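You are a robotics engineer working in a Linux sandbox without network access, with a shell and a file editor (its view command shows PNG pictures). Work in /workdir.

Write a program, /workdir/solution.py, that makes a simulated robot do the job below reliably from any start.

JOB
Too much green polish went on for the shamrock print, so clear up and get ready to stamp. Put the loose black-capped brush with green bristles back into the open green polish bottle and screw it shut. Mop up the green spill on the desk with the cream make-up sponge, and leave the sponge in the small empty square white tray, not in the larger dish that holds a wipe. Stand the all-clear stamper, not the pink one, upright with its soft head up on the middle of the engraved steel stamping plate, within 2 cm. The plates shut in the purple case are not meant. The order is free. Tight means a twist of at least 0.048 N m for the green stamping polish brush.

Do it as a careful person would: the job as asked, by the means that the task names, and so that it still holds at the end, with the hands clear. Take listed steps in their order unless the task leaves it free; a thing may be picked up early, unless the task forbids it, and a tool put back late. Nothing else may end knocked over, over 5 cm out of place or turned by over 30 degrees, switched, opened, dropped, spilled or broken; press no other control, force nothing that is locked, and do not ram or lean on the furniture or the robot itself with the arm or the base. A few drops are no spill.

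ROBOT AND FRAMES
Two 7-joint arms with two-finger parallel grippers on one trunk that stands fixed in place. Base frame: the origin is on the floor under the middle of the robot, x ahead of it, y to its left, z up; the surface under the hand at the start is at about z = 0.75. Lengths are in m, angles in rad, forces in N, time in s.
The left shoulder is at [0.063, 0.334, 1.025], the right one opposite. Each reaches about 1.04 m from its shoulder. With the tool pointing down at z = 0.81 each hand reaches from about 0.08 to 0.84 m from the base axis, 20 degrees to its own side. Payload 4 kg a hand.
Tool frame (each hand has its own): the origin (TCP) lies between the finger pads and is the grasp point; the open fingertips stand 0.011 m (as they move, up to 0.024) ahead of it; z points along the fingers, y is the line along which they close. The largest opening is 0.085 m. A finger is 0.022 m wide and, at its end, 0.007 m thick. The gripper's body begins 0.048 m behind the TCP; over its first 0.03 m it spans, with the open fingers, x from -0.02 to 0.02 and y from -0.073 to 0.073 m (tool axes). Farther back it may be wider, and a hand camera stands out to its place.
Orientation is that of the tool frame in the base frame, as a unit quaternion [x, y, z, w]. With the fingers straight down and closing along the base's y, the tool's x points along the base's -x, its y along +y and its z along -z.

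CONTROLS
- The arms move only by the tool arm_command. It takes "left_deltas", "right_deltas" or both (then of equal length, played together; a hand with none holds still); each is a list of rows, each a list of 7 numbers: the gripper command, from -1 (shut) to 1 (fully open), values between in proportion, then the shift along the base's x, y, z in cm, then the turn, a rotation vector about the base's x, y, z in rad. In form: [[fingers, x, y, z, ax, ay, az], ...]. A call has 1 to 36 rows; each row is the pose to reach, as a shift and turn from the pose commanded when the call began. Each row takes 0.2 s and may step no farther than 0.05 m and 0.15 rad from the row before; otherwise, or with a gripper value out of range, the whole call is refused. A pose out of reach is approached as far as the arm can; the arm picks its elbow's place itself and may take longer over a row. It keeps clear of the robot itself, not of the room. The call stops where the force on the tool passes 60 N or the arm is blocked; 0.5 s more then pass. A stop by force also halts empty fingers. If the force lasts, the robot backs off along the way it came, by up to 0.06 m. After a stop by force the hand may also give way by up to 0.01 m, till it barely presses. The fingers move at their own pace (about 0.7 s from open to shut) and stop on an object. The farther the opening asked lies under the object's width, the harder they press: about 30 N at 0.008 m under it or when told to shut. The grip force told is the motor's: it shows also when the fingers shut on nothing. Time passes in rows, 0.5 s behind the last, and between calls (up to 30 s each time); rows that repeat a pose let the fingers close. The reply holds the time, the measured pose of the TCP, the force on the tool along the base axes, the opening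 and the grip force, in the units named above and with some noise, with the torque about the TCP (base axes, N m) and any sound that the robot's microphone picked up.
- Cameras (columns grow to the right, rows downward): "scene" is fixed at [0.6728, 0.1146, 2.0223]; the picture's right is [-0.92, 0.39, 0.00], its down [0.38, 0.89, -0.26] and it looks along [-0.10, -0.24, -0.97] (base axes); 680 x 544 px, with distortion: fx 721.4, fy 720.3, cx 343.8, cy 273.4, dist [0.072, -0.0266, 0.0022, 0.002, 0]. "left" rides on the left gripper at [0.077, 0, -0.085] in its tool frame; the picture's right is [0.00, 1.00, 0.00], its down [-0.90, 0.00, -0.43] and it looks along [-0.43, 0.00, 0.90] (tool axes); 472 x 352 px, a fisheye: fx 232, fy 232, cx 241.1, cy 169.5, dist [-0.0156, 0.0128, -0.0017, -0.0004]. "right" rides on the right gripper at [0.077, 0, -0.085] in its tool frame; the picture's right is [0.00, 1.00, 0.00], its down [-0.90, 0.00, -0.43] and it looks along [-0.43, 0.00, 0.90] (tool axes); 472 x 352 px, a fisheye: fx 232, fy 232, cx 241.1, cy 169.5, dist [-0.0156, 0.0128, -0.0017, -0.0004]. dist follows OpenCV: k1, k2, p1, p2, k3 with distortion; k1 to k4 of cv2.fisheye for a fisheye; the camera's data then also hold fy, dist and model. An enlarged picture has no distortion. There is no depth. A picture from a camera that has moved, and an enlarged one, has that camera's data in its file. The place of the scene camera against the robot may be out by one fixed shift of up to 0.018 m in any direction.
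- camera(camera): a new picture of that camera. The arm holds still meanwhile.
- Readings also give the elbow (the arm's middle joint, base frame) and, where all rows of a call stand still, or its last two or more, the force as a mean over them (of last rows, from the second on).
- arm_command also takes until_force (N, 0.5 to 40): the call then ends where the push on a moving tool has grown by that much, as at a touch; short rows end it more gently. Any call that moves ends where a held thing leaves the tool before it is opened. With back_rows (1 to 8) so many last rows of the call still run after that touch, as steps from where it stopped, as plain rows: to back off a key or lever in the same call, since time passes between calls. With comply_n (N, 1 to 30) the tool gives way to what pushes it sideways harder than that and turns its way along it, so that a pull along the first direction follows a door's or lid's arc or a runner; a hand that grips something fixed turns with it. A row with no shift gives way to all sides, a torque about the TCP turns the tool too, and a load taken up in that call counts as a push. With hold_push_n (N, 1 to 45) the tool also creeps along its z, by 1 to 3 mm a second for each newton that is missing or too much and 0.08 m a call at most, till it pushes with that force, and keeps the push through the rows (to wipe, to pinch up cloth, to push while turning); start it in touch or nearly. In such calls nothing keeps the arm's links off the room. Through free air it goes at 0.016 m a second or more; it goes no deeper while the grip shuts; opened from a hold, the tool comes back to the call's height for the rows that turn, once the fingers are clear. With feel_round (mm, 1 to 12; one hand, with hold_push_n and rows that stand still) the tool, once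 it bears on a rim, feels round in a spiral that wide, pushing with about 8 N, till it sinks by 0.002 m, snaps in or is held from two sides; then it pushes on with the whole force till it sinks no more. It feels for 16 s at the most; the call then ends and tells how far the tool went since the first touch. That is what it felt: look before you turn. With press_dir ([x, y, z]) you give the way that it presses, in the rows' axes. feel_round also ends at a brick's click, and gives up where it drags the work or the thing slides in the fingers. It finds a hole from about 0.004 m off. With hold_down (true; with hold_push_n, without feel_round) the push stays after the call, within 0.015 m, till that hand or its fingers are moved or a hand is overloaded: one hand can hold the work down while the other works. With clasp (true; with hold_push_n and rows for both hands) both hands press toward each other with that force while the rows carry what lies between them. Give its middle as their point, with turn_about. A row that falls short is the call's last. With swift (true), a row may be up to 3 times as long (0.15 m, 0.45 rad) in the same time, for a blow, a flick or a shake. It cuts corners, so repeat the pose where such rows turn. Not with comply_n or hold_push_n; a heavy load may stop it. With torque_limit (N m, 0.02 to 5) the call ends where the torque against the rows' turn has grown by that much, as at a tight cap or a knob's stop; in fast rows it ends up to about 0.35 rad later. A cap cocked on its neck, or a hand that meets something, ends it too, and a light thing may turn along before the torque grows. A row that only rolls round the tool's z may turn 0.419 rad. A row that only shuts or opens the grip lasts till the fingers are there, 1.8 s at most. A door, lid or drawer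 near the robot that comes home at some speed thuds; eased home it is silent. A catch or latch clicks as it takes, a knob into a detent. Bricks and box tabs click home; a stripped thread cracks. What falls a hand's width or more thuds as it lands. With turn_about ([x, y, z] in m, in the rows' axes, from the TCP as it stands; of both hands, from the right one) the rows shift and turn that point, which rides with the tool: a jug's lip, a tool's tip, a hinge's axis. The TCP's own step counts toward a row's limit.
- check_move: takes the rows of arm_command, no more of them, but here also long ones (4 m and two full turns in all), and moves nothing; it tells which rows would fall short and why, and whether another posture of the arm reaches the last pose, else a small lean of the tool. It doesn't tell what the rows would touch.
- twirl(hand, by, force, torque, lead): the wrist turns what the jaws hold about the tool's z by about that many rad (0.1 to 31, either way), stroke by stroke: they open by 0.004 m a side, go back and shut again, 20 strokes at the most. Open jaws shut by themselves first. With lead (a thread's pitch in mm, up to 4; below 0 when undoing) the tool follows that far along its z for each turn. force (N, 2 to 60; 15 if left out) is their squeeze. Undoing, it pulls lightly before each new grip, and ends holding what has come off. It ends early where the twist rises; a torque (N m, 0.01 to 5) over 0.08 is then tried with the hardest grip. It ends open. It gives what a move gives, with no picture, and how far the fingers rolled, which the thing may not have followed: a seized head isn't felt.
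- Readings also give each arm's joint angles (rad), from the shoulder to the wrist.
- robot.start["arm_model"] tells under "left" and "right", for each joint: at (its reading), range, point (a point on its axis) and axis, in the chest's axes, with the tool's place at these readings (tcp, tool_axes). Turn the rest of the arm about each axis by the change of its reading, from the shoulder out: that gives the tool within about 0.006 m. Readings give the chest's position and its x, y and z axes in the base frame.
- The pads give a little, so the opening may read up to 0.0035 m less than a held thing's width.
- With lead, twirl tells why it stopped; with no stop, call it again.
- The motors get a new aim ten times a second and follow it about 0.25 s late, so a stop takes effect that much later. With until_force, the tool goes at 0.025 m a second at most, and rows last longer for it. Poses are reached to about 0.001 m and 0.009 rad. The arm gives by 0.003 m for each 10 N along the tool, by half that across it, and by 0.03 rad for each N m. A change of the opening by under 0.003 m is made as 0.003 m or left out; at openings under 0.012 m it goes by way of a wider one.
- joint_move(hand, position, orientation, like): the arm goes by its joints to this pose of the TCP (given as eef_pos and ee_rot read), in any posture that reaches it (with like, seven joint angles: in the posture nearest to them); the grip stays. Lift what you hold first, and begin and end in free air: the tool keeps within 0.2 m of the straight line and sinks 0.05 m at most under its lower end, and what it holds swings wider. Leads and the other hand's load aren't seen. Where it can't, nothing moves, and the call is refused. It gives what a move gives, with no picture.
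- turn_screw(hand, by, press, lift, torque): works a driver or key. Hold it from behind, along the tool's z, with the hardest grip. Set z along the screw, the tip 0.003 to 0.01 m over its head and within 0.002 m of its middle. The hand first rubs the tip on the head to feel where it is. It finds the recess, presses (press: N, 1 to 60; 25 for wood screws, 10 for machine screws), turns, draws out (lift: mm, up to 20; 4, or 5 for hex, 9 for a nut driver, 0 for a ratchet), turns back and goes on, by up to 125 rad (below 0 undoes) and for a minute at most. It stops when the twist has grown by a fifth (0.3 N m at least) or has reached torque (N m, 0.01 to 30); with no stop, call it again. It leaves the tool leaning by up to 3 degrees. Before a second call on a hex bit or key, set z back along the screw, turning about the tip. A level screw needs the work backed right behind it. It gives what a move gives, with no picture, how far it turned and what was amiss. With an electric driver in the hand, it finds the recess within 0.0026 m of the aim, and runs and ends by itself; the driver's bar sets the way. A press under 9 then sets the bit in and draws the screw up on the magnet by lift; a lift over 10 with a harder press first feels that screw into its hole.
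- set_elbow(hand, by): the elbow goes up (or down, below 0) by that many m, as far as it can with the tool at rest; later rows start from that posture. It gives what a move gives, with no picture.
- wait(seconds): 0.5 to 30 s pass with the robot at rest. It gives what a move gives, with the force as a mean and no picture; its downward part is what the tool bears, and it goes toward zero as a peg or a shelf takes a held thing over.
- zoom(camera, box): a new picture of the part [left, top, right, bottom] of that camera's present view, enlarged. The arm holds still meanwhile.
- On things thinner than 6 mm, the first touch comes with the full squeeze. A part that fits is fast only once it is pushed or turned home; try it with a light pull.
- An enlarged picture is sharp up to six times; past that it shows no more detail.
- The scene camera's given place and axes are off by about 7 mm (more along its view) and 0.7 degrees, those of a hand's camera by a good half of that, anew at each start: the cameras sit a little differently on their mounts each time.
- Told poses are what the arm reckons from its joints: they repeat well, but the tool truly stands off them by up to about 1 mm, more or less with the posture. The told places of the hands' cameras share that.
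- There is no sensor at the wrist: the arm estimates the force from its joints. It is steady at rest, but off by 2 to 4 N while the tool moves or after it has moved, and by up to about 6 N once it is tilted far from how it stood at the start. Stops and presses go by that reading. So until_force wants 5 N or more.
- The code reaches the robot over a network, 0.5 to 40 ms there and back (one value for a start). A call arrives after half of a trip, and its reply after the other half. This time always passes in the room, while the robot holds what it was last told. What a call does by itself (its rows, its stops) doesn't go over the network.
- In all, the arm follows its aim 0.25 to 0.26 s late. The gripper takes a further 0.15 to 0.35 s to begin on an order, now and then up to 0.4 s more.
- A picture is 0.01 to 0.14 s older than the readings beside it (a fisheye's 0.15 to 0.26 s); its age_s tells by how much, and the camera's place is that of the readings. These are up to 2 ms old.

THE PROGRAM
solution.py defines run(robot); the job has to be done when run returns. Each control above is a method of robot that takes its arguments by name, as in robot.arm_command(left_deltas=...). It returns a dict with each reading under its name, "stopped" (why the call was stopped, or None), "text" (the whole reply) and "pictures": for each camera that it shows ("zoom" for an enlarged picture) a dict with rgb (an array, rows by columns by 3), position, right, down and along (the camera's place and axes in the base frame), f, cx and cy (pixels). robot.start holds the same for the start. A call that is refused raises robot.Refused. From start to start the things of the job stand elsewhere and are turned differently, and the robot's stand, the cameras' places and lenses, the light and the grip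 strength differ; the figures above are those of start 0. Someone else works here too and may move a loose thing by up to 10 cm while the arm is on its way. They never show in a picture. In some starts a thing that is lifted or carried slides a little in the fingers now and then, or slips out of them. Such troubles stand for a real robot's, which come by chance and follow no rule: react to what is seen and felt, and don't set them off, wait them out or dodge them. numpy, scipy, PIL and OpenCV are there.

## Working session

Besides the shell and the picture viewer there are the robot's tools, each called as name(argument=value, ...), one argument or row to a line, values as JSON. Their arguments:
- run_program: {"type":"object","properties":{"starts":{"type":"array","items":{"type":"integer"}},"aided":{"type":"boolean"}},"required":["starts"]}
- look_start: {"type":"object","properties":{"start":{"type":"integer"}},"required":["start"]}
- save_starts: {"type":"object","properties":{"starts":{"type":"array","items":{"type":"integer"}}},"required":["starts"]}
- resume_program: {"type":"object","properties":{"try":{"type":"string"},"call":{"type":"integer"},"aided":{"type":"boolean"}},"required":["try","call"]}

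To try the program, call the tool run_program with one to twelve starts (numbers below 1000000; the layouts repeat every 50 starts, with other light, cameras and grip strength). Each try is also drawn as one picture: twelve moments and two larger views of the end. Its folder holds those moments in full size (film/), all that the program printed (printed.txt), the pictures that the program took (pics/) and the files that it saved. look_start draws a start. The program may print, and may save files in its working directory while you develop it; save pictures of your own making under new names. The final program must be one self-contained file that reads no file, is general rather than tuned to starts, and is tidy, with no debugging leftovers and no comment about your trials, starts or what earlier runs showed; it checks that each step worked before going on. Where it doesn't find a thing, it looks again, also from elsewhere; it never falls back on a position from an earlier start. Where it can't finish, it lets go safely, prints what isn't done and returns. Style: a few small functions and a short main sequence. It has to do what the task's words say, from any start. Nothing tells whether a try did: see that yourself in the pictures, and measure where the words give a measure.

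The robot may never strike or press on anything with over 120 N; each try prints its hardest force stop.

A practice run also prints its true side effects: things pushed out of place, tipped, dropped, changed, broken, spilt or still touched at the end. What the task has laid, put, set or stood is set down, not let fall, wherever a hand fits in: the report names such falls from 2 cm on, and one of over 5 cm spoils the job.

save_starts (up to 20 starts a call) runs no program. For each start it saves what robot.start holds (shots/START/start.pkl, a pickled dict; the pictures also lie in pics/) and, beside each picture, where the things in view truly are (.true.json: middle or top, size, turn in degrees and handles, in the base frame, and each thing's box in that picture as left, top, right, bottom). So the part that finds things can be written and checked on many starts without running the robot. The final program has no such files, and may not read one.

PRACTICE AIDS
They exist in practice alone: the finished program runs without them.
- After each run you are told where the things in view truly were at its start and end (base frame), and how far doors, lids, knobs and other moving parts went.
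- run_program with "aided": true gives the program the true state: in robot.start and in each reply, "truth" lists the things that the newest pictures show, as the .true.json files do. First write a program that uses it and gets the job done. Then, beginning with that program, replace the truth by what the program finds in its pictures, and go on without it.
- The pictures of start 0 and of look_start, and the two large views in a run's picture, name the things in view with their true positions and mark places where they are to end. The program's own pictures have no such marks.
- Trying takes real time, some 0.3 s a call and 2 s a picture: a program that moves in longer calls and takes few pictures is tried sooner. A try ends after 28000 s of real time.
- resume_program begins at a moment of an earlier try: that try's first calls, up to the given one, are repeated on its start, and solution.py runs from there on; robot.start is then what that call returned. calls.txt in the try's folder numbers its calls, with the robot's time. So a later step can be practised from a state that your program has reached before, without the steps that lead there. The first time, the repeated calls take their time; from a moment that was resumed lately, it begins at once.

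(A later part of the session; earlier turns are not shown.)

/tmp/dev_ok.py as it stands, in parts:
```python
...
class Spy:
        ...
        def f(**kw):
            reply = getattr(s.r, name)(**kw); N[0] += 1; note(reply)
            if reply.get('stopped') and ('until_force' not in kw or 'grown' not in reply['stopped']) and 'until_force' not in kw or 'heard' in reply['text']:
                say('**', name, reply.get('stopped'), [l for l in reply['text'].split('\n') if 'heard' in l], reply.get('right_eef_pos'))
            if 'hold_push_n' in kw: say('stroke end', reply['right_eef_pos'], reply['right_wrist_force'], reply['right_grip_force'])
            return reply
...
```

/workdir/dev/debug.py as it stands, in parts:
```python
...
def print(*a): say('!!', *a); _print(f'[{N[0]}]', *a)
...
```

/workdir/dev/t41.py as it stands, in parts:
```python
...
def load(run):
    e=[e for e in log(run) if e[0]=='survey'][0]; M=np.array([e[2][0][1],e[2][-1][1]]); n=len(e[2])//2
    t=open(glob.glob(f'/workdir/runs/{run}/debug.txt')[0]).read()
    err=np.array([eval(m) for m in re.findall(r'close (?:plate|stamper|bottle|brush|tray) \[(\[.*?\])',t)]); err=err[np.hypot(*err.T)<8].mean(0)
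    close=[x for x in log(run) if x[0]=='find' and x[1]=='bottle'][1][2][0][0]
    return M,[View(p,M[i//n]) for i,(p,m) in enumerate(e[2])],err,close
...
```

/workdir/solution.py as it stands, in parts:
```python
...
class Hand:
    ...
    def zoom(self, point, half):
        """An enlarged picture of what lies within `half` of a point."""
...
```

run_program(
  starts=[3040,3101,3157,3212,3268,3323,3379,3434,3496,3515],
)

```text
start 3040: the program ran to its end; ended at 783 s after 444 calls; force stops 0; side effects: none; picture: runs/056_start3040/film.png
truly, at the start (base frame, m): stamping polish bottle middle [0.731, -0.1, 0.768], turned -100.0 degrees; make-up sponge middle [0.41, 0.09, 0.761]; bead tray middle [0.4, -0.198, 0.755], turned -155.0 degrees; nail stamper middle [0.566, -0.267, 0.777], turned 177.0 degrees; spring stamping plate middle [0.668, -0.167, 0.753], turned -128.0 degrees; green stamping polish brush middle [0.661, -0.175, 0.762], turned 116.0 degrees; wipe dish middle [0.64, 0.135, 0.754], turned -86.0 degrees; lint-free wipe middle [0.645, 0.132, 0.755], its own corners [[0.609, 0.161, 0.755], [0.619, 0.102, 0.755], [0.68, 0.104, 0.755], [0.67, 0.163, 0.755]], 100% lying open; flowered table mat middle [0.655, -0.15, 0.751], turned -90.0 degrees; remover pump lid middle [0.757, 0.14, 0.849], turned to 0.1 degrees (shut 0.0, open 150.0); small glass cup middle [0.72, -0.425, 0.765], turned -90.0 degrees; emery board middle [0.588, -0.56, 0.752], turned 0.0 degrees; scraper card middle [0.705, -0.002, 0.752], turned -12.0 degrees; small hand towel middle [0.613, 0.288, 0.753], its own corners [[0.513, 0.391, 0.753], [0.507, 0.194, 0.753], [0.706, 0.188, 0.753], [0.712, 0.385, 0.753]], 100% lying open; remover pump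 bottle middle [0.761, 0.14, 0.8], turned -90.0 degrees; thirty second key middle [0.585, -0.635, 0.829], slid to -0.0 (shut 0.0, open 0.002)
truly, at the end (base frame, m): stamping polish bottle middle [0.732, -0.099, 0.768], turned 34.0 degrees; make-up sponge middle [0.4, -0.198, 0.765]; bead tray middle [0.4, -0.198, 0.755], turned -155.0 degrees; nail stamper middle [0.668, -0.166, 0.779], turned 172.0 degrees; spring stamping plate middle [0.668, -0.167, 0.753], turned -128.0 degrees; thirty second key middle [0.585, -0.635, 0.829], slid to -0.0 (shut 0.0, open 0.002); plate case lid middle [0.65, 0.47, 0.782], turned to -0.0 degrees (shut 0.0, open 110.0); emery board middle [0.588, -0.56, 0.752], turned 0.0 degrees; love stamping plate middle [0.648, 0.468, 0.758], turned -89.0 degrees; plate case middle [0.648, 0.47, 0.765], turned -90.0 degrees; winter stamping plate middle [0.65, 0.47, 0.755], turned -90.0 degrees; sixty second key middle [0.585, -0.725, 0.829], slid to -0.0 (shut 0.0, open 0.002); nail curing lamp middle [0.61, -0.68, 0.789], turned -90.0 degrees; small hand towel middle [0.613, 0.288, 0.753], its own corners [[0.513, 0.391, 0.753], [0.507, 0.194, 0.753], [0.706, 0.188, 0.753], [0.712, 0.385, 0.753]], 100% lying open; small glass cup middle [0.72, -0.425, 0.765], turned -90.0 degrees; gold stand practice nail middle [0.45, -0.77, 0.766], turned -90.0 degrees
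truly, parts that move: remover pump lid turns from 0 (shut) to 150 (open) degrees: 0.1 at the start, 0.1 to 0.1 on the way, 0.1 at the end; thirty second key slides from 0 (shut) to 2 (open) mm: -0 at the start, -0 to -0 on the way, -0 at the end; plate case lid turns from 0 (shut) to 110 (open) degrees: -0 at the start, -0 to -0 on the way, -0 at the end; sixty second key slides from 0 (shut) to 2 (open) mm: -0 at the start, -0 to -0 on the way, -0 at the end; polish mixer switch slides from 0 (shut) to 9 (open) mm: 0 at the start, 0 to 0 on the way, 0 at the end; polish mixer cup slides from 0 (shut) to 3 (open) mm: -0 at the start, -0 to -0 on the way, -0 at the end

start 3101: the program ran to its end; ended at 652 s after 351 calls; force stops 0; side effects: none; picture: runs/056_start3101/film.png
truly, at the start (base frame, m): stamping polish bottle middle [0.687, -0.229, 0.768], turned 2.0 degrees; make-up sponge middle [0.51, 0.19, 0.761]; bead tray middle [0.463, -0.366, 0.755], turned 77.0 degrees; nail stamper middle [0.678, -0.059, 0.777], turned -160.0 degrees; spring stamping plate middle [0.768, -0.067, 0.753], turned -128.0 degrees; wipe dish middle [0.74, 0.235, 0.754], turned -86.0 degrees; lint-free wipe middle [0.745, 0.232, 0.755], its own corners [[0.709, 0.261, 0.755], [0.719, 0.202, 0.755], [0.78, 0.204, 0.755], [0.77, 0.263, 0.755]], 100% lying open; remover pump lid middle [0.857, 0.24, 0.849], turned to 0.1 degrees (shut 0.0, open 150.0); small hand towel middle [0.713, 0.388, 0.753], its own corners [[0.613, 0.491, 0.753], [0.607, 0.294, 0.753], [0.806, 0.288, 0.753], [0.812, 0.485, 0.753]], 100% lying open; scraper card middle [0.805, 0.098, 0.752], turned -12.0 degrees; thirty second key middle [0.685, -0.535, 0.829], slid to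 -0.0 (shut 0.0, open 0.002); remover pump bottle middle [0.861, 0.24, 0.8], turned -90.0 degrees; emery board middle [0.688, -0.46, 0.752], turned 0.0 degrees; flowered table mat middle [0.755, -0.05, 0.751], turned -90.0 degrees; green stamping polish brush middle [0.761, -0.075, 0.762], turned 116.0 degrees
truly, at the end (base frame, m): stamping polish bottle middle [0.693, -0.229, 0.768], turned 131.0 degrees; make-up sponge middle [0.462, -0.366, 0.765]; bead tray middle [0.463, -0.366, 0.755], turned 77.0 degrees; nail stamper middle [0.767, -0.067, 0.779], turned -159.0 degrees; spring stamping plate middle [0.768, -0.066, 0.753], turned -128.0 degrees; thirty second key middle [0.685, -0.535, 0.829], slid to -0.0 (shut 0.0, open 0.002); purple stand practice nail middle [0.47, -0.67, 0.766], turned -90.0 degrees; sixty second key middle [0.685, -0.625, 0.829], slid to -0.0 (shut 0.0, open 0.002); gold stand practice nail middle [0.55, -0.67, 0.766], turned -90.0 degrees; emery board middle [0.688, -0.46, 0.752], turned 0.0 degrees; nail curing lamp middle [0.71, -0.58, 0.789], turned -90.0 degrees; blue stand practice nail middle [0.47, -0.73, 0.766], turned -90.0 degrees; silver stand practice nail middle [0.55, -0.73, 0.766], turned -90.0 degrees; small hand towel middle [0.713, 0.388, 0.753], its own corners [[0.613, 0.491, 0.753], [0.607, 0.294, 0.753], [0.806, 0.288, 0.753], [0.812, 0.485, 0.753]], 100% lying open; plate case lid middle [0.75, 0.57, 0.782], turned to -0.0 degrees (shut 0.0, open 110.0); love stamping plate middle [0.748, 0.568, 0.758], turned -89.0 degrees
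truly, parts that move: remover pump lid turns from 0 (shut) to 150 (open) degrees: 0.1 at the start, 0.1 to 0.1 on the way, 0.1 at the end; thirty second key slides from 0 (shut) to 2 (open) mm: -0 at the start, -0 to -0 on the way, -0 at the end; plate case lid turns from 0 (shut) to 110 (open) degrees: -0 at the start, -0 to -0 on the way, -0 at the end; sixty second key slides from 0 (shut) to 2 (open) mm: -0 at the start, -0 to -0 on the way, -0 at the end; polish mixer switch slides from 0 (shut) to 9 (open) mm: 0 at the start, 0 to 0 on the way, 0 at the end; polish mixer cup slides from 0 (shut) to 3 (open) mm: -0 at the start, -0 to -0 on the way, -0 at the end

start 3157: the program ran to its end; ended at 634 s after 341 calls; force stops 0; side effects: none; picture: runs/056_start3157/film.png
truly, at the start (base frame, m): stamping polish bottle middle [0.59, -0.204, 0.768], turned -61.0 degrees; make-up sponge middle [0.46, 0.19, 0.761]; bead tray middle [0.36, -0.387, 0.755], turned -168.0 degrees; nail stamper middle [0.618, -0.142, 0.777], turned -91.0 degrees; spring stamping plate middle [0.718, -0.067, 0.753], turned -128.0 degrees; wipe dish middle [0.69, 0.235, 0.754], turned -86.0 degrees; lint-free wipe middle [0.695, 0.232, 0.755], its own corners [[0.659, 0.261, 0.755], [0.669, 0.202, 0.755], [0.73, 0.204, 0.755], [0.72, 0.263, 0.755]], 100% lying open; remover pump lid middle [0.807, 0.24, 0.849], turned to 0.1 degrees (shut 0.0, open 150.0); small hand towel middle [0.663, 0.388, 0.753], its own corners [[0.563, 0.491, 0.753], [0.557, 0.294, 0.753], [0.756, 0.288, 0.753], [0.762, 0.485, 0.753]], 100% lying open; scraper card middle [0.755, 0.098, 0.752], turned -12.0 degrees; remover pump bottle middle [0.811, 0.24, 0.8], turned -90.0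 degrees; flowered table mat middle [0.705, -0.05, 0.751], turned -90.0 degrees; thirty second key middle [0.635, -0.535, 0.829], slid to -0.0 (shut 0.0, open 0.002); emery board middle [0.638, -0.46, 0.752], turned 0.0 degrees; green stamping polish brush middle [0.711, -0.075, 0.762], turned 116.0 degrees; small glass cup middle [0.77, -0.325, 0.765], turned -90.0 degrees
truly, at the end (base frame, m): stamping polish bottle middle [0.597, -0.205, 0.768], turned 71.0 degrees; make-up sponge middle [0.362, -0.387, 0.765]; bead tray middle [0.36, -0.387, 0.755], turned -168.0 degrees; nail stamper middle [0.718, -0.067, 0.779], turned -91.0 degrees; spring stamping plate middle [0.718, -0.066, 0.753], turned -128.0 degrees; thirty second key middle [0.635, -0.535, 0.829], slid to -0.0 (shut 0.0, open 0.002); sixty second key middle [0.635, -0.625, 0.829], slid to -0.0 (shut 0.0, open 0.002); emery board middle [0.638, -0.46, 0.752], turned 0.0 degrees; nail curing lamp middle [0.66, -0.58, 0.789], turned -90.0 degrees; purple stand practice nail middle [0.42, -0.67, 0.766], turned -90.0 degrees; gold stand practice nail middle [0.5, -0.67, 0.766], turned -90.0 degrees; small hand towel middle [0.663, 0.388, 0.753], its own corners [[0.563, 0.491, 0.753], [0.557, 0.294, 0.753], [0.756, 0.288, 0.753], [0.762, 0.485, 0.753]], 100% lying open; plate case lid middle [0.7, 0.57, 0.782], turned to -0.0 degrees (shut 0.0, open 110.0); blue stand practice nail middle [0.42, -0.73, 0.766], turned -90.0 degrees; silver stand practice nail middle [0.5, -0.73, 0.766], turned -90.0 degrees; love stamping plate middle [0.698, 0.568, 0.758], turned -89.0 degrees
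truly, parts that move: remover pump lid turns from 0 (shut) to 150 (open) degrees: 0.1 at the start, 0.1 to 0.1 on the way, 0.1 at the end; thirty second key slides from 0 (shut) to 2 (open) mm: -0 at the start, -0 to -0 on the way, -0 at the end; plate case lid turns from 0 (shut) to 110 (open) degrees: -0 at the start, -0 to -0 on the way, -0 at the end; sixty second key slides from 0 (shut) to 2 (open) mm: -0 at the start, -0 to -0 on the way, -0 at the end; polish mixer switch slides from 0 (shut) to 9 (open) mm: 0 at the start, 0 to 0 on the way, 0 at the end; polish mixer cup slides from 0 (shut) to 3 (open) mm: -0 at the start, -0 to -0 on the way, -0 at the end

start 3212: the program ran to its end; ended at 676 s after 342 calls; force stops 0; side effects: none; picture: runs/056_start3212/film.png
truly, at the start (base frame, m): stamping polish bottle middle [0.543, -0.201, 0.768], turned -59.0 degrees; make-up sponge middle [0.41, 0.14, 0.761]; bead tray middle [0.351, -0.207, 0.755], turned -62.0 degrees; nail stamper middle [0.631, 0.013, 0.777], turned 126.0 degrees; spring stamping plate middle [0.668, -0.117, 0.753], turned -128.0 degrees; wipe dish middle [0.64, 0.185, 0.754], turned -86.0 degrees; lint-free wipe middle [0.645, 0.182, 0.755], its own corners [[0.609, 0.211, 0.755], [0.619, 0.152, 0.755], [0.68, 0.154, 0.755], [0.67, 0.213, 0.755]], 100% lying open; remover pump lid middle [0.757, 0.19, 0.849], turned to 0.1 degrees (shut 0.0, open 150.0); small hand towel middle [0.613, 0.338, 0.753], its own corners [[0.513, 0.441, 0.753], [0.507, 0.244, 0.753], [0.706, 0.238, 0.753], [0.712, 0.435, 0.753]], 100% lying open; remover pump bottle middle [0.761, 0.19, 0.8], turned -90.0 degrees; scraper card middle [0.705, 0.048, 0.752], turned -12.0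 degrees; lint roller middle [0.822, 0.23, 0.776], turned -90.0 degrees; green stamping polish brush middle [0.661, -0.125, 0.762], turned 116.0 degrees; flowered table mat middle [0.655, -0.1, 0.751], turned -90.0 degrees; small glass cup middle [0.72, -0.375, 0.765], turned -90.0 degrees; thirty second key middle [0.585, -0.585, 0.829], slid to -0.0 (shut 0.0, open 0.002)
truly, at the end (base frame, m): stamping polish bottle middle [0.55, -0.208, 0.768], turned 73.0 degrees; make-up sponge middle [0.352, -0.207, 0.765]; bead tray middle [0.351, -0.207, 0.755], turned -62.0 degrees; nail stamper middle [0.669, -0.118, 0.779], turned 127.0 degrees; spring stamping plate middle [0.668, -0.117, 0.753], turned -128.0 degrees; thirty second key middle [0.585, -0.585, 0.829], slid to -0.0 (shut 0.0, open 0.002); emery board middle [0.588, -0.51, 0.752], turned 0.0 degrees; sixty second key middle [0.585, -0.675, 0.829], slid to -0.0 (shut 0.0, open 0.002); plate case lid middle [0.65, 0.52, 0.782], turned to -0.0 degrees (shut 0.0, open 110.0); nail curing lamp middle [0.61, -0.63, 0.789], turned -90.0 degrees; love stamping plate middle [0.648, 0.518, 0.758], turned -89.0 degrees; plate case middle [0.648, 0.52, 0.765], turned -90.0 degrees; winter stamping plate middle [0.65, 0.52, 0.755], turned -90.0 degrees; small hand towel middle [0.613, 0.338, 0.753], its own corners [[0.513, 0.441, 0.753], [0.507, 0.244, 0.753], [0.706, 0.238, 0.753], [0.712, 0.435, 0.753]], 100% lying open; gold stand practice nail middle [0.45, -0.72, 0.766], turned -90.0 degrees; green stamping polish brush middle [0.55, -0.208, 0.78], turned 170.0 degrees
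truly, parts that move: remover pump lid turns from 0 (shut) to 150 (open) degrees: 0.1 at the start, 0.1 to 0.1 on the way, 0.1 at the end; thirty second key slides from 0 (shut) to 2 (open) mm: -0 at the start, -0 to -0 on the way, -0 at the end; plate case lid turns from 0 (shut) to 110 (open) degrees: -0 at the start, -0 to -0 on the way, -0 at the end; sixty second key slides from 0 (shut) to 2 (open) mm: -0 at the start, -0 to -0 on the way, -0 at the end; polish mixer switch slides from 0 (shut) to 9 (open) mm: 0 at the start, 0 to 0 on the way, 0 at the end; polish mixer cup slides from 0 (shut) to 3 (open) mm: -0 at the start, -0 to -0 on the way, -0 at the end

start 3268: the program ran to its end; ended at 692 s after 362 calls; force stops 0; side effects: none; picture: runs/056_start3268/film.png
truly, at the start (base frame, m): stamping polish bottle middle [0.664, -0.04, 0.768], turned -177.0 degrees; make-up sponge middle [0.51, 0.09, 0.761]; bead tray middle [0.445, -0.367, 0.755], turned 49.0 degrees; nail stamper middle [0.824, -0.347, 0.777], turned -54.0 degrees; spring stamping plate middle [0.768, -0.167, 0.753], turned -128.0 degrees; thirty second key middle [0.685, -0.635, 0.829], slid to -0.0 (shut 0.0, open 0.002); emery board middle [0.688, -0.56, 0.752], turned 0.0 degrees; small glass cup middle [0.82, -0.425, 0.765], turned -90.0 degrees; wipe dish middle [0.74, 0.135, 0.754], turned -86.0 degrees; lint-free wipe middle [0.745, 0.132, 0.755], its own corners [[0.709, 0.161, 0.755], [0.719, 0.102, 0.755], [0.78, 0.104, 0.755], [0.77, 0.163, 0.755]], 100% lying open; nail curing lamp middle [0.71, -0.68, 0.789], turned -90.0 degrees; sixty second key middle [0.685, -0.725, 0.829], slid to -0.0 (shut 0.0, open 0.002); small hand towel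 middle [0.713, 0.288, 0.753], its own corners [[0.613, 0.391, 0.753], [0.607, 0.194, 0.753], [0.806, 0.188, 0.753], [0.812, 0.385, 0.753]], 100% lying open; green stamping polish brush middle [0.761, -0.175, 0.762], turned 116.0 degrees
truly, at the end (base frame, m): stamping polish bottle middle [0.666, -0.038, 0.768], turned -47.0 degrees; make-up sponge middle [0.443, -0.366, 0.765]; bead tray middle [0.445, -0.367, 0.755], turned 49.0 degrees; nail stamper middle [0.768, -0.166, 0.779], turned -53.0 degrees; spring stamping plate middle [0.768, -0.166, 0.753], turned -128.0 degrees; thirty second key middle [0.685, -0.635, 0.829], slid to -0.0 (shut 0.0, open 0.002); emery board middle [0.688, -0.56, 0.752], turned 0.0 degrees; plate case lid middle [0.75, 0.47, 0.782], turned to -0.0 degrees (shut 0.0, open 110.0); sixty second key middle [0.685, -0.725, 0.829], slid to -0.0 (shut 0.0, open 0.002); love stamping plate middle [0.748, 0.468, 0.758], turned -89.0 degrees; purple stand practice nail middle [0.47, -0.77, 0.766], turned -90.0 degrees; plate case middle [0.748, 0.47, 0.765], turned -90.0 degrees; nail curing lamp middle [0.71, -0.68, 0.789], turned -90.0 degrees; gold stand practice nail middle [0.55, -0.77, 0.766], turned -90.0 degrees; small hand towel middle [0.713, 0.288, 0.753], its own corners [[0.613, 0.391, 0.753], [0.607, 0.194, 0.753], [0.806, 0.188, 0.753], [0.812, 0.385, 0.753]], 100% lying open; blue stand practice nail middle [0.47, -0.83, 0.766], turned -90.0 degrees
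truly, parts that move: thirty second key slides from 0 (shut) to 2 (open) mm: -0 at the start, -0 to -0 on the way, -0 at the end; sixty second key slides from 0 (shut) to 2 (open) mm: -0 at the start, -0 to -0 on the way, -0 at the end; plate case lid turns from 0 (shut) to 110 (open) degrees: -0 at the start, -0 to -0 on the way, -0 at the end; remover pump lid turns from 0 (shut) to 150 (open) degrees: 0.1 at the start, 0.1 to 0.1 on the way, 0.1 at the end; polish mixer switch slides from 0 (shut) to 9 (open) mm: 0 at the start, 0 to 0 on the way, 0 at the end; polish mixer cup slides from 0 (shut) to 3 (open) mm: -0 at the start, -0 to -0 on the way, -0 at the end

start 3323: the program ran to its end; ended at 689 s after 352 calls; force stops 0; side effects: none; picture: runs/056_start3323/film.png
truly, at the start (base frame, m): stamping polish bottle middle [0.654, -0.226, 0.768], turned 64.0 degrees; make-up sponge middle [0.51, 0.09, 0.761]; bead tray middle [0.371, -0.221, 0.755], turned -67.0 degrees; nail stamper middle [0.883, -0.146, 0.777], turned -12.0 degrees; spring stamping plate middle [0.768, -0.167, 0.753], turned -128.0 degrees; green stamping polish brush middle [0.761, -0.175, 0.762], turned 116.0 degrees; flowered table mat middle [0.755, -0.15, 0.751], turned -90.0 degrees; wipe dish middle [0.74, 0.135, 0.754], turned -86.0 degrees; lint-free wipe middle [0.745, 0.132, 0.755], its own corners [[0.709, 0.161, 0.755], [0.719, 0.102, 0.755], [0.78, 0.104, 0.755], [0.77, 0.163, 0.755]], 100% lying open; emery board middle [0.688, -0.56, 0.752], turned 0.0 degrees; small hand towel middle [0.713, 0.288, 0.753], its own corners [[0.613, 0.391, 0.753], [0.607, 0.194, 0.753], [0.806, 0.188, 0.753], [0.812, 0.385, 0.753]], 100% lying open
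truly, at the end (base frame, m): stamping polish bottle middle [0.66, -0.227, 0.768], turned -161.0 degrees; make-up sponge middle [0.372, -0.222, 0.765]; bead tray middle [0.371, -0.221, 0.755], turned -67.0 degrees; nail stamper middle [0.768, -0.166, 0.779], turned -12.0 degrees; spring stamping plate middle [0.768, -0.167, 0.753], turned -128.0 degrees; thirty second key middle [0.685, -0.635, 0.829], slid to -0.0 (shut 0.0, open 0.002); emery board middle [0.688, -0.56, 0.752], turned 0.0 degrees; plate case lid middle [0.75, 0.47, 0.782], turned to -0.0 degrees (shut 0.0, open 110.0); green stamping polish brush middle [0.66, -0.227, 0.78], turned 174.0 degrees; sixty second key middle [0.685, -0.725, 0.829], slid to -0.0 (shut 0.0, open 0.002); love stamping plate middle [0.748, 0.468, 0.758], turned -89.0 degrees; purple stand practice nail middle [0.47, -0.77, 0.766], turned -90.0 degrees; plate case middle [0.748, 0.47, 0.765], turned -90.0 degrees; winter stamping plate middle [0.75, 0.47, 0.755], turned -90.0 degrees; nail curing lamp middle [0.71, -0.68, 0.789], turned -90.0 degrees; gold stand practice nail middle [0.55, -0.77, 0.766], turned -90.0 degrees
truly, parts that move: plate case lid turns from 0 (shut) to 110 (open) degrees: -0 at the start, -0 to -0 on the way, -0 at the end; thirty second key slides from 0 (shut) to 2 (open) mm: -0 at the start, -0 to -0 on the way, -0 at the end; sixty second key slides from 0 (shut) to 2 (open) mm: -0 at the start, -0 to -0 on the way, -0 at the end; remover pump lid turns from 0 (shut) to 150 (open) degrees: 0.1 at the start, 0.1 to 0.1 on the way, 0.1 at the end; polish mixer switch slides from 0 (shut) to 9 (open) mm: 0 at the start, 0 to 0 on the way, 0 at the end

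start 3379: the program ran to its end; ended at 674 s after 349 calls; force stops 0; side effects: none; picture: runs/056_start3379/film.png
truly, at the start (base frame, m): stamping polish bottle middle [0.736, -0.218, 0.768], turned -49.0 degrees; make-up sponge middle [0.46, 0.19, 0.761]; bead tray middle [0.483, -0.353, 0.755], turned -20.0 degrees; nail stamper middle [0.813, -0.13, 0.777], turned -149.0 degrees; spring stamping plate middle [0.718, -0.067, 0.753], turned -128.0 degrees; thirty second key middle [0.635, -0.535, 0.829], slid to -0.0 (shut 0.0, open 0.002); emery board middle [0.638, -0.46, 0.752], turned 0.0 degrees; wipe dish middle [0.69, 0.235, 0.754], turned -86.0 degrees; lint-free wipe middle [0.695, 0.232, 0.755], its own corners [[0.659, 0.261, 0.755], [0.669, 0.202, 0.755], [0.73, 0.204, 0.755], [0.72, 0.263, 0.755]], 100% lying open; sixty second key middle [0.635, -0.625, 0.829], slid to -0.0 (shut 0.0, open 0.002); nail curing lamp middle [0.66, -0.58, 0.789], turned -90.0 degrees; remover pump lid middle [0.807, 0.24, 0.849], turned to 0.1 degrees (shut 0.0, open 150.0); small glass cup middle [0.77, -0.325, 0.765], turned -90.0 degrees; scraper card middle [0.755, 0.098, 0.752], turned -12.0 degrees; flowered table mat middle [0.705, -0.05, 0.751], turned -90.0 degrees
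truly, at the end (base frame, m): stamping polish bottle middle [0.747, -0.215, 0.768], turned 75.0 degrees; make-up sponge middle [0.482, -0.353, 0.765]; bead tray middle [0.483, -0.353, 0.755], turned -20.0 degrees; nail stamper middle [0.718, -0.066, 0.779], turned -150.0 degrees; spring stamping plate middle [0.718, -0.066, 0.753], turned -128.0 degrees; thirty second key middle [0.635, -0.535, 0.829], slid to -0.0 (shut 0.0, open 0.002); sixty second key middle [0.635, -0.625, 0.829], slid to -0.0 (shut 0.0, open 0.002); emery board middle [0.638, -0.46, 0.752], turned 0.0 degrees; nail curing lamp middle [0.66, -0.58, 0.789], turned -90.0 degrees; purple stand practice nail middle [0.42, -0.67, 0.766], turned -90.0 degrees; gold stand practice nail middle [0.5, -0.67, 0.766], turned -90.0 degrees; small hand towel middle [0.663, 0.388, 0.753], its own corners [[0.563, 0.491, 0.753], [0.557, 0.294, 0.753], [0.756, 0.288, 0.753], [0.762, 0.485, 0.753]], 100% lying open; plate case lid middle [0.7, 0.57, 0.782], turned to -0.0 degrees (shut 0.0, open 110.0); blue stand practice nail middle [0.42, -0.73, 0.766], turned -90.0 degrees; silver stand practice nail middle [0.5, -0.73, 0.766], turned -90.0 degrees; love stamping plate middle [0.698, 0.568, 0.758], turned -89.0 degrees
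truly, parts that move: thirty second key slides from 0 (shut) to 2 (open) mm: -0 at the start, -0 to -0 on the way, -0 at the end; sixty second key slides from 0 (shut) to 2 (open) mm: -0 at the start, -0 to -0 on the way, -0 at the end; remover pump lid turns from 0 (shut) to 150 (open) degrees: 0.1 at the start, 0.1 to 0.1 on the way, 0.1 at the end; plate case lid turns from 0 (shut) to 110 (open) degrees: -0 at the start, -0 to -0 on the way, -0 at the end; polish mixer switch slides from 0 (shut) to 9 (open) mm: 0 at the start, 0 to 0 on the way, 0 at the end; polish mixer cup slides from 0 (shut) to 3 (open) mm: -0 at the start, -0 to -0 on the way, -0 at the end

start 3434: the program ran to its end; ended at 670 s after 351 calls; force stops 0; side effects: none; picture: runs/056_start3434/film.png
truly, at the start (base frame, m): stamping polish bottle middle [0.731, -0.183, 0.768], turned 68.0 degrees; make-up sponge middle [0.46, 0.14, 0.761]; bead tray middle [0.437, -0.257, 0.755], turned -153.0 degrees; nail stamper middle [0.798, -0.265, 0.777], turned -161.0 degrees; spring stamping plate middle [0.718, -0.117, 0.753], turned -128.0 degrees; thirty second key middle [0.635, -0.585, 0.829], slid to -0.0 (shut 0.0, open 0.002); emery board middle [0.638, -0.51, 0.752], turned 0.0 degrees; wipe dish middle [0.69, 0.185, 0.754], turned -86.0 degrees; lint-free wipe middle [0.695, 0.182, 0.755], its own corners [[0.659, 0.211, 0.755], [0.669, 0.152, 0.755], [0.73, 0.154, 0.755], [0.72, 0.213, 0.755]], 100% lying open; remover pump lid middle [0.807, 0.19, 0.849], turned to 0.1 degrees (shut 0.0, open 150.0); small glass cup middle [0.77, -0.375, 0.765], turned -90.0 degrees
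truly, at the end (base frame, m): stamping polish bottle middle [0.736, -0.184, 0.768], turned -159.0 degrees; make-up sponge middle [0.439, -0.257, 0.765]; bead tray middle [0.437, -0.257, 0.755], turned -153.0 degrees; nail stamper middle [0.715, -0.116, 0.779], turned -161.0 degrees; spring stamping plate middle [0.716, -0.115, 0.753], turned -129.0 degrees; thirty second key middle [0.635, -0.585, 0.829], slid to -0.0 (shut 0.0, open 0.002); emery board middle [0.638, -0.51, 0.752], turned 0.0 degrees; sixty second key middle [0.635, -0.675, 0.829], slid to -0.0 (shut 0.0, open 0.002); nail curing lamp middle [0.66, -0.63, 0.789], turned -90.0 degrees; plate case lid middle [0.7, 0.52, 0.782], turned to -0.0 degrees (shut 0.0, open 110.0); purple stand practice nail middle [0.42, -0.72, 0.766], turned -90.0 degrees; love stamping plate middle [0.698, 0.518, 0.758], turned -89.0 degrees; plate case middle [0.698, 0.52, 0.765], turned -90.0 degrees; small hand towel middle [0.663, 0.338, 0.753], its own corners [[0.563, 0.441, 0.753], [0.557, 0.244, 0.753], [0.756, 0.238, 0.753], [0.762, 0.435, 0.753]], 100% lying open; gold stand practice nail middle [0.5, -0.72, 0.766], turned -90.0 degrees; winter stamping plate middle [0.7, 0.52, 0.755], turned -90.0 degrees
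truly, parts that move: thirty second key slides from 0 (shut) to 2 (open) mm: -0 at the start, -0 to -0 on the way, -0 at the end; remover pump lid turns from 0 (shut) to 150 (open) degrees: 0.1 at the start, 0.1 to 0.1 on the way, 0.1 at the end; plate case lid turns from 0 (shut) to 110 (open) degrees: -0 at the start, -0 to -0 on the way, -0 at the end; sixty second key slides from 0 (shut) to 2 (open) mm: -0 at the start, -0 to -0 on the way, -0 at the end; polish mixer switch slides from 0 (shut) to 9 (open) mm: 0 at the start, 0 to 0 on the way, 0 at the end; polish mixer cup slides from 0 (shut) to 3 (open) mm: -0 at the start, -0 to -0 on the way, -0 at the end

start 3496: the program ran to its end; ended at 800 s after 447 calls; force stops 0; side effects: none; picture: runs/056_start3496/film.png
truly, at the start (base frame, m): stamping polish bottle middle [0.566, -0.227, 0.768], turned -104.0 degrees; make-up sponge middle [0.41, 0.14, 0.761]; bead tray middle [0.445, -0.278, 0.755], turned 156.0 degrees; nail stamper middle [0.756, -0.17, 0.777], turned -92.0 degrees; spring stamping plate middle [0.668, -0.117, 0.753], turned -128.0 degrees; wipe dish middle [0.64, 0.185, 0.754], turned -86.0 degrees; lint-free wipe middle [0.645, 0.182, 0.755], its own corners [[0.609, 0.211, 0.755], [0.619, 0.152, 0.755], [0.68, 0.154, 0.755], [0.67, 0.213, 0.755]], 100% lying open; remover pump lid middle [0.757, 0.19, 0.849], turned to 0.1 degrees (shut 0.0, open 150.0); thirty second key middle [0.585, -0.585, 0.829], slid to -0.0 (shut 0.0, open 0.002); emery board middle [0.588, -0.51, 0.752], turned 0.0 degrees; small hand towel middle [0.613, 0.338, 0.753], its own corners [[0.513, 0.441, 0.753], [0.507, 0.244, 0.753], [0.706, 0.238, 0.753], [0.712, 0.435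, 0.753]], 100% lying open; scraper card middle [0.705, 0.048, 0.752], turned -12.0 degrees; small glass cup middle [0.72, -0.375, 0.765], turned -90.0 degrees; remover pump bottle middle [0.761, 0.19, 0.8], turned -90.0 degrees; green stamping polish brush middle [0.661, -0.125, 0.762], turned 116.0 degrees
truly, at the end (base frame, m): stamping polish bottle middle [0.574, -0.226, 0.768], turned 26.0 degrees; make-up sponge middle [0.444, -0.277, 0.765]; bead tray middle [0.445, -0.278, 0.755], turned 156.0 degrees; nail stamper middle [0.667, -0.116, 0.779], turned -92.0 degrees; spring stamping plate middle [0.668, -0.117, 0.753], turned -128.0 degrees; thirty second key middle [0.585, -0.585, 0.829], slid to -0.0 (shut 0.0, open 0.002); emery board middle [0.588, -0.51, 0.752], turned 0.0 degrees; sixty second key middle [0.585, -0.675, 0.829], slid to -0.0 (shut 0.0, open 0.002); plate case lid middle [0.65, 0.52, 0.782], turned to -0.0 degrees (shut 0.0, open 110.0); nail curing lamp middle [0.61, -0.63, 0.789], turned -90.0 degrees; love stamping plate middle [0.648, 0.518, 0.758], turned -89.0 degrees; plate case middle [0.648, 0.52, 0.765], turned -90.0 degrees; small hand towel middle [0.613, 0.338, 0.753], its own corners [[0.513, 0.441, 0.753], [0.507, 0.244, 0.753], [0.706, 0.238, 0.753], [0.712, 0.435, 0.753]], 100% lying open; green stamping polish brush middle [0.574, -0.226, 0.78], turned 35.0 degrees; gold stand practice nail middle [0.45, -0.72, 0.766], turned -90.0 degrees; purple stand practice nail middle [0.37, -0.72, 0.766], turned -90.0 degrees
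truly, parts that move: remover pump lid turns from 0 (shut) to 150 (open) degrees: 0.1 at the start, 0.1 to 0.1 on the way, 0.1 at the end; thirty second key slides from 0 (shut) to 2 (open) mm: -0 at the start, -0 to -0 on the way, -0 at the end; plate case lid turns from 0 (shut) to 110 (open) degrees: -0 at the start, -0 to -0 on the way, -0 at the end; sixty second key slides from 0 (shut) to 2 (open) mm: -0 at the start, -0 to -0 on the way, -0 at the end; polish mixer switch slides from 0 (shut) to 9 (open) mm: 0 at the start, 0 to 0 on the way, 0 at the end; polish mixer cup slides from 0 (shut) to 3 (open) mm: -0 at the start, -0 to -0 on the way, -0 at the end
close_bottle: the held thing slipped out of the fingers

start 3515: the program ran to its end; ended at 658 s after 350 calls; force stops 0; side effects: none; picture: runs/056_start3515/film.png
truly, at the start (base frame, m): stamping polish bottle middle [0.596, -0.028, 0.768], turned -54.0 degrees; make-up sponge middle [0.46, 0.09, 0.761]; bead tray middle [0.375, -0.381, 0.755], turned -60.0 degrees; nail stamper middle [0.822, -0.259, 0.777], turned 11.0 degrees; spring stamping plate middle [0.718, -0.167, 0.753], turned -128.0 degrees; thirty second key middle [0.635, -0.635, 0.829], slid to -0.0 (shut 0.0, open 0.002); emery board middle [0.638, -0.56, 0.752], turned 0.0 degrees; small glass cup middle [0.77, -0.425, 0.765], turned -90.0 degrees; green stamping polish brush middle [0.711, -0.175, 0.762], turned 116.0 degrees; clean-up brush middle [0.815, -0.459, 0.754], turned -86.0 degrees; flowered table mat middle [0.705, -0.15, 0.751], turned -90.0 degrees; nail curing lamp middle [0.66, -0.68, 0.789], turned -90.0 degrees; polish mixer switch middle [0.864, -0.476, 0.794], slid to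 0.0 (shut 0.0, open 0.009); wipe dish middle [0.69, 0.135, 0.754], turned -86.0 degrees; lint-free wipe middle [0.695, 0.132, 0.755], its own corners [[0.659, 0.161, 0.755], [0.669, 0.102, 0.755], [0.73, 0.104, 0.755], [0.72, 0.163, 0.755]], 100% lying open; sixty second key middle [0.635, -0.725, 0.829], slid to -0.0 (shut 0.0, open 0.002)
truly, at the end (base frame, m): stamping polish bottle middle [0.606, -0.028, 0.768], turned 80.0 degrees; make-up sponge middle [0.376, -0.381, 0.765]; bead tray middle [0.375, -0.381, 0.755], turned -60.0 degrees; nail stamper middle [0.718, -0.167, 0.779], turned 11.0 degrees; spring stamping plate middle [0.718, -0.167, 0.753], turned -128.0 degrees; thirty second key middle [0.635, -0.635, 0.829], slid to -0.0 (shut 0.0, open 0.002); emery board middle [0.638, -0.56, 0.752], turned 0.0 degrees; plate case lid middle [0.7, 0.47, 0.782], turned to -0.0 degrees (shut 0.0, open 110.0); love stamping plate middle [0.698, 0.468, 0.758], turned -89.0 degrees; plate case middle [0.698, 0.47, 0.765], turned -90.0 degrees; sixty second key middle [0.635, -0.725, 0.829], slid to -0.0 (shut 0.0, open 0.002); nail curing lamp middle [0.66, -0.68, 0.789], turned -90.0 degrees; small hand towel middle [0.663, 0.288, 0.753], its own corners [[0.563, 0.391, 0.753], [0.557, 0.194, 0.753], [0.756, 0.188, 0.753], [0.762, 0.385, 0.753]], 100% lying open; purple stand practice nail middle [0.42, -0.77, 0.766], turned -90.0 degrees; gold stand practice nail middle [0.5, -0.77, 0.766], turned -90.0 degrees; small glass cup middle [0.77, -0.425, 0.765], turned -90.0 degrees
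truly, parts that move: thirty second key slides from 0 (shut) to 2 (open) mm: -0 at the start, -0 to -0 on the way, -0 at the end; polish mixer switch slides from 0 (shut) to 9 (open) mm: 0 at the start, 0 to 0 on the way, 0 at the end; sixty second key slides from 0 (shut) to 2 (open) mm: -0 at the start, -0 to -0 on the way, -0 at the end; plate case lid turns from 0 (shut) to 110 (open) degrees: -0 at the start, -0 to -0 on the way, -0 at the end; remover pump lid turns from 0 (shut) to 150 (open) degrees: 0.1 at the start, 0.1 to 0.1 on the way, 0.1 at the end; polish mixer cup slides from 0 (shut) to 3 (open) mm: -0 at the start, -0 to -0 on the way, -0 at the end
```

```bash
cd /workdir; md5sum solution.py; cat > dev/ends2.py <<'E'
import cv2,glob,sys,json,numpy as np
bottles={3040:(0.732,-0.099),3101:(0.693,-0.229),3157:(0.597,-0.205),3212:(0.55,-0.208),3268:(0.666,-0.038),3323:(0.66,-0.227),3379:(0.747,-0.215),3434:(0.736,-0.184),3496:(0.574,-0.226),3515:(0.606,-0.028)}
rows=[]
for s,b in bottles.items():
    d=f'/workdir/runs/056_start{s}'
    calls=[l.split() for l in open(d+'/calls.txt')]
    z=[c for c in calls if c[-1]=='zoom']; zs=sorted(glob.glob(d+'/pics/*zoom.png'))
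    lastwait=max(int(c[0]) for c in calls if c[-1]=='wait')
    spill=[f for f,c in zip(zs,z) if int(c[0])>lastwait][0]
    def off(f,p):
        j=json.load(open(f.replace('.png','.json'))); v=np.array(p)-j['position']; a=np.array(j['along'])
        return np.linalg.norm(v-a*(v@a))
    cap=[f for f in zs if off(f,[*b,0.775])<0.02][-1]
    end=cv2.imread(sorted(glob.glob(d+'/film/*.png'))[-1])
    ims=[cv2.resize(end,(384,240),interpolation=cv2.INTER_AREA)]+[cv2.resize(cv2.imread(f),(240,240),interpolation=cv2.INTER_AREA) for f in (spill,cap)]
    cv2.putText(ims[0],str(s),(5,22),0,0.8,(0,0,255),2)
    rows.append(np.hstack(ims))
cv2.imwrite('/workdir/view/a.png',np.vstack([np.hstack(rows[i:i+2]) for i in range(0,10,2)]))
E
python dev/ends2.py; cat runs/056_start*/printed.txt
```

```text
f34a674e1c608735369906c4cb5afb06  solution.py
close_bottle: the held thing slipped out of the fingers
```

View /workdir/view/a.png

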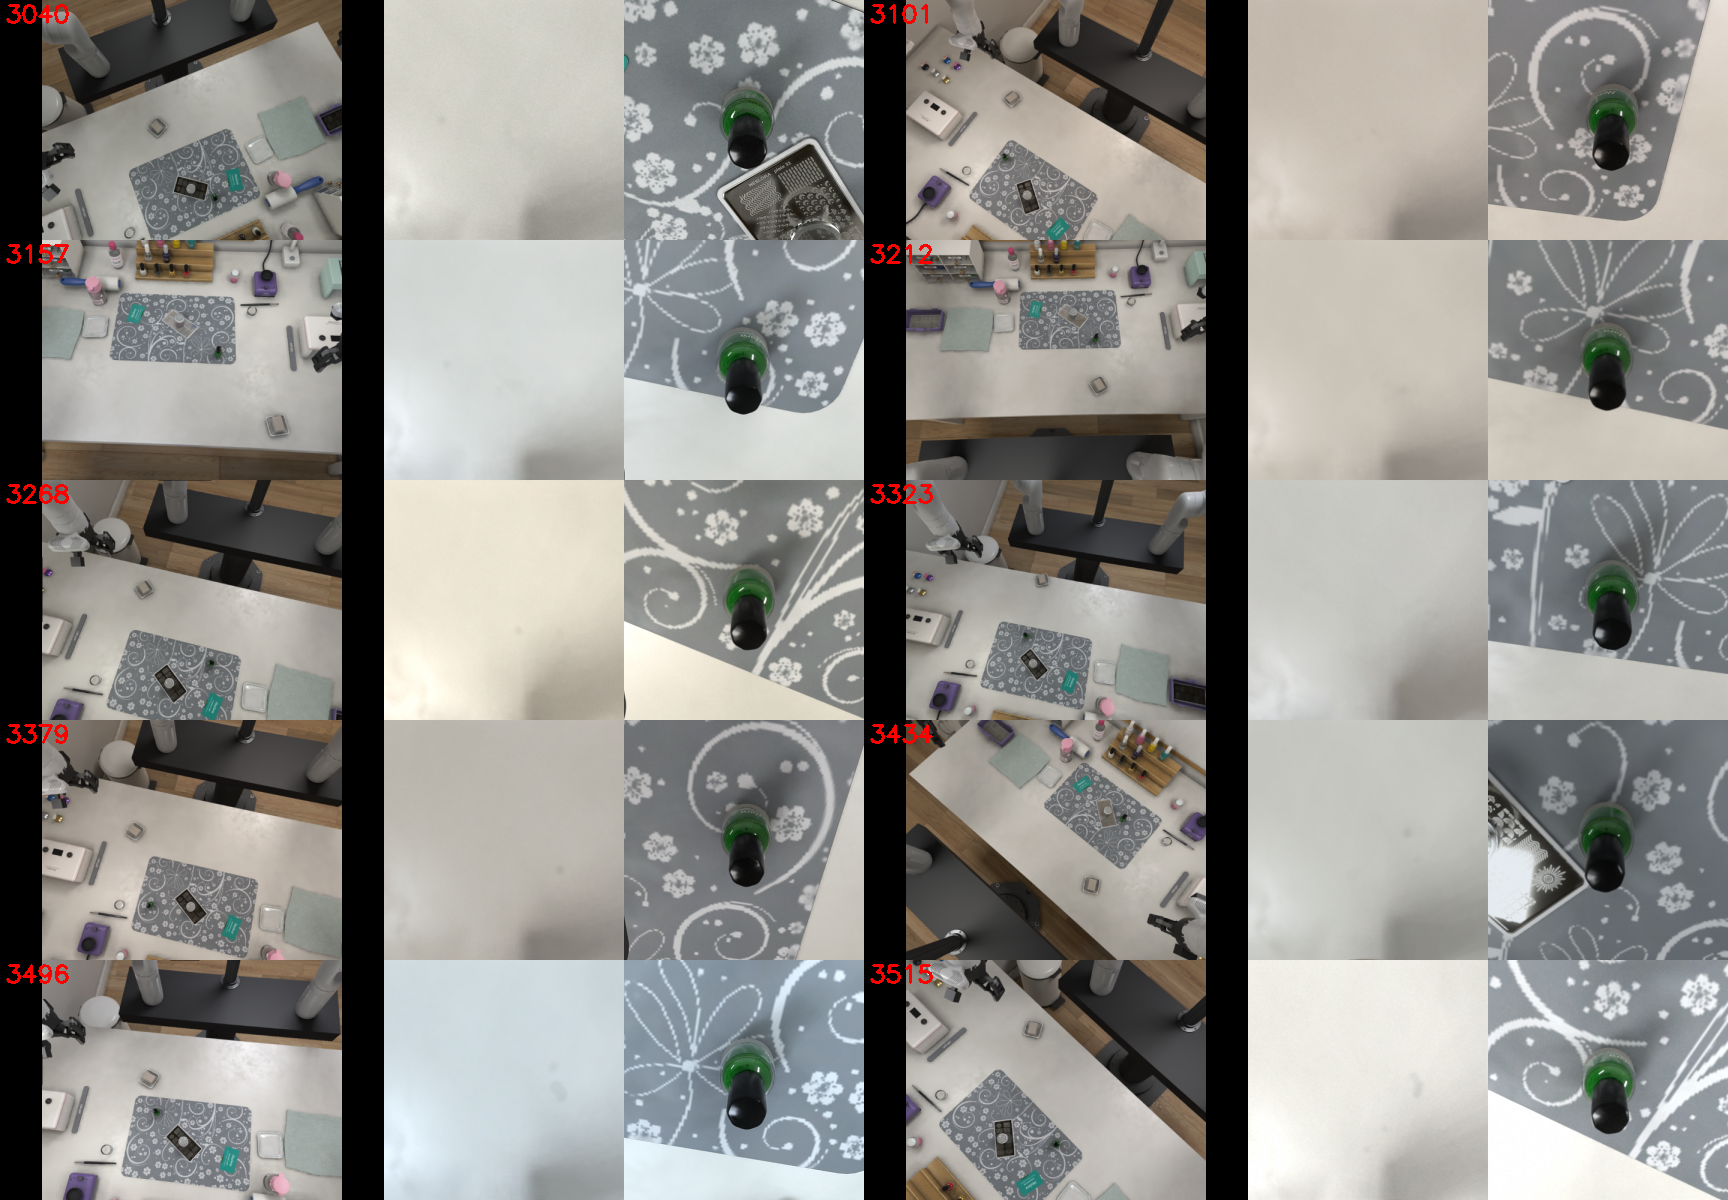

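```bash
cd /workdir; python - <<'E'
import cv2,glob,numpy as np
d='runs/056_start3496'
calls=[l.split() for l in open(d+'/calls.txt')]
print(' '.join(f"{c[0]}:{c[1]}{c[-1][0]}" for c in calls[160:330]))
z=[c for c in calls if c[-1]=='zoom']; zs=sorted(glob.glob(d+'/pics/*zoom.png'))
lastwait=max(int(c[0]) for c in calls if c[-1]=='wait')
ims=[]
for f,c in zip(zs,z):
    if lastwait+28<int(c[0])<345:
        im=cv2.resize(cv2.imread(f),(180,180),interpolation=cv2.INTER_AREA); cv2.putText(im,c[0],(3,16),0,0.6,(0,0,255),2); ims.append(im)
ims=ims[:48]
while len(ims)%8: ims.append(ims[0]*0)
cv2.imwrite('view/a.png',np.vstack([np.hstack(ims[i:i+8]) for i in range(0,len(ims),8)]))
E
grep -nE "#" solution.py | grep -iE "start|trial|run [0-9]|earlier" | head
```

```text
161:313.4a 162:314.9a 163:316.4a 164:317.9a 165:319.6a 166:322.0a 167:322.0z 168:323.1a 169:323.1z 170:327.5a 171:327.5z 172:328.6a 173:328.6z 174:330.4a 175:330.4z 176:331.5a 177:331.5z 178:335.9a 179:335.9z 180:337.0a 181:337.0z 182:345.0a 183:345.0z 184:346.1a 185:346.2z 186:347.9a 187:347.9z 188:349.1a 189:349.1z 190:357.3a 191:359.1a 192:360.2a 193:362.7a 194:364.2a 195:365.1a 196:368.8a 197:369.9a 198:371.1a 199:372.4a 200:373.9a 201:375.4a 202:377.7a 203:377.7z 204:378.9a 205:378.9z 206:383.7a 207:385.4a 208:386.5a 209:389.0a 210:390.6a 211:392.3a 212:394.6a 213:396.1a 214:399.3a 215:400.2a 216:402.8j 217:404.5a 218:406.2a 219:406.2z 220:407.4a 221:407.4z 222:410.8a 223:410.9z 224:412.0a 225:412.0z 226:420.6a 227:420.6z 228:421.8a 229:421.8z 230:424.5a 231:424.5z 232:425.6a 233:425.7z 234:430.0a 235:430.0z 236:431.2a 237:431.2z 238:436.2a 239:437.9a 240:437.9z 241:439.0a 242:439.1z 243:440.0a 244:443.3a 245:445.6a 246:445.7c 247:447.0a 248:447.0c 249:448.9a 250:448.9c 251:450.2a 252:450.2c 253:451.6a 254:451.6c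 255:452.9a 256:452.9c 257:454.2a 258:454.2c 259:455.8a 260:455.8c 261:459.7a 262:459.7c 263:464.8a 264:466.1a 265:466.1c 266:469.0a 267:469.0c 268:474.0a 269:475.3a 270:475.3c 271:476.6a 272:476.6c 273:478.4a 274:478.4c 275:479.7a 276:479.7c 277:481.0a 278:481.0c 279:482.4a 280:482.4c 281:483.7a 282:483.7c 283:485.2a 284:485.2c 285:489.2a 286:489.2c 287:494.1a 288:495.4a 289:495.4c 290:498.4a 291:498.4c 292:503.3a 293:511.8a 294:514.8a 295:514.8z 296:516.0a 297:516.0z 298:518.3a 299:518.3z 300:519.4a 301:519.4z 302:524.3a 303:525.8a 304:526.9a 305:529.4a 306:530.9a 307:532.6a 308:534.8a 309:539.7a 310:543.7a 311:545.0a 312:545.0z 313:545.1z 314:549.4a 315:549.4z 316:549.4z 317:554.7a 318:555.8a 319:573.1a 320:574.8a 321:575.9a 322:576.8a 323:578.1a 324:582.2a 325:583.7a 326:589.5j 327:591.2a 328:593.0a 329:593.0z 330:594.1a
```

View /workdir/view/a.png

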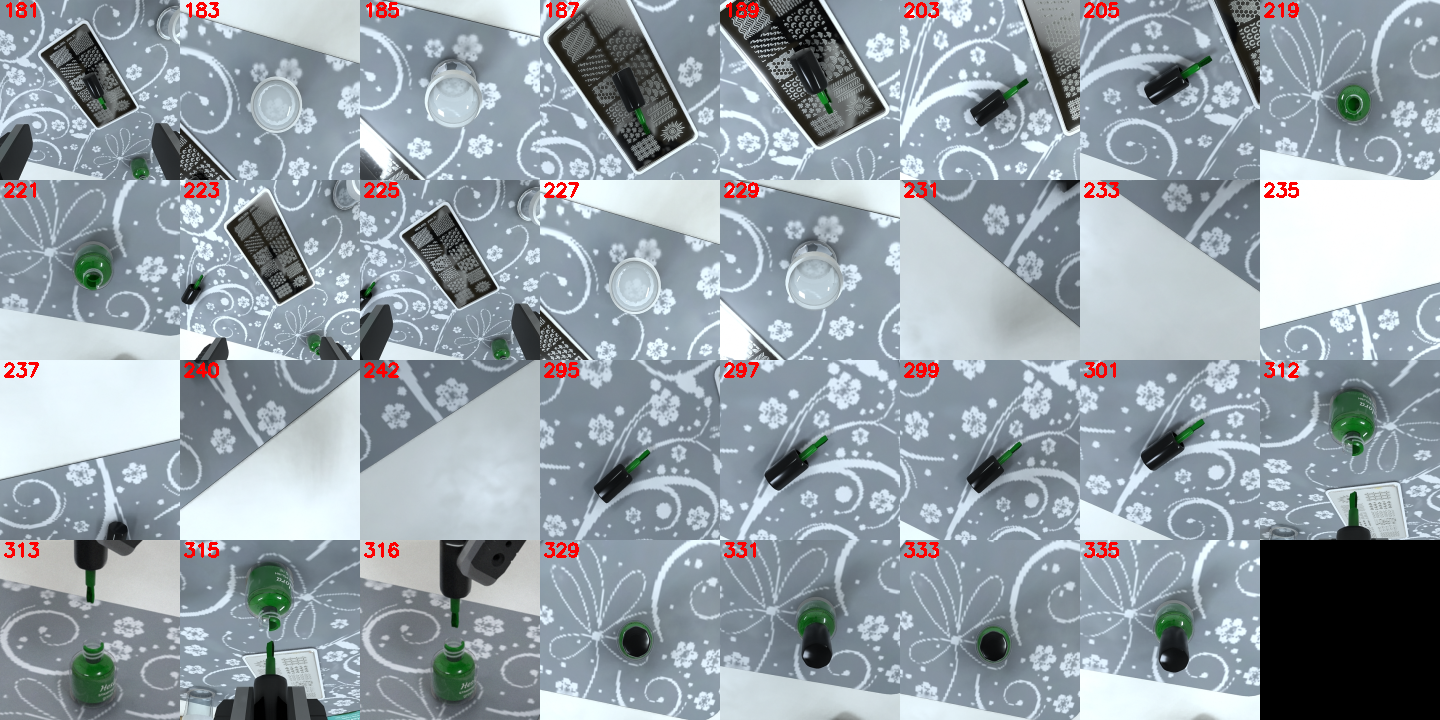

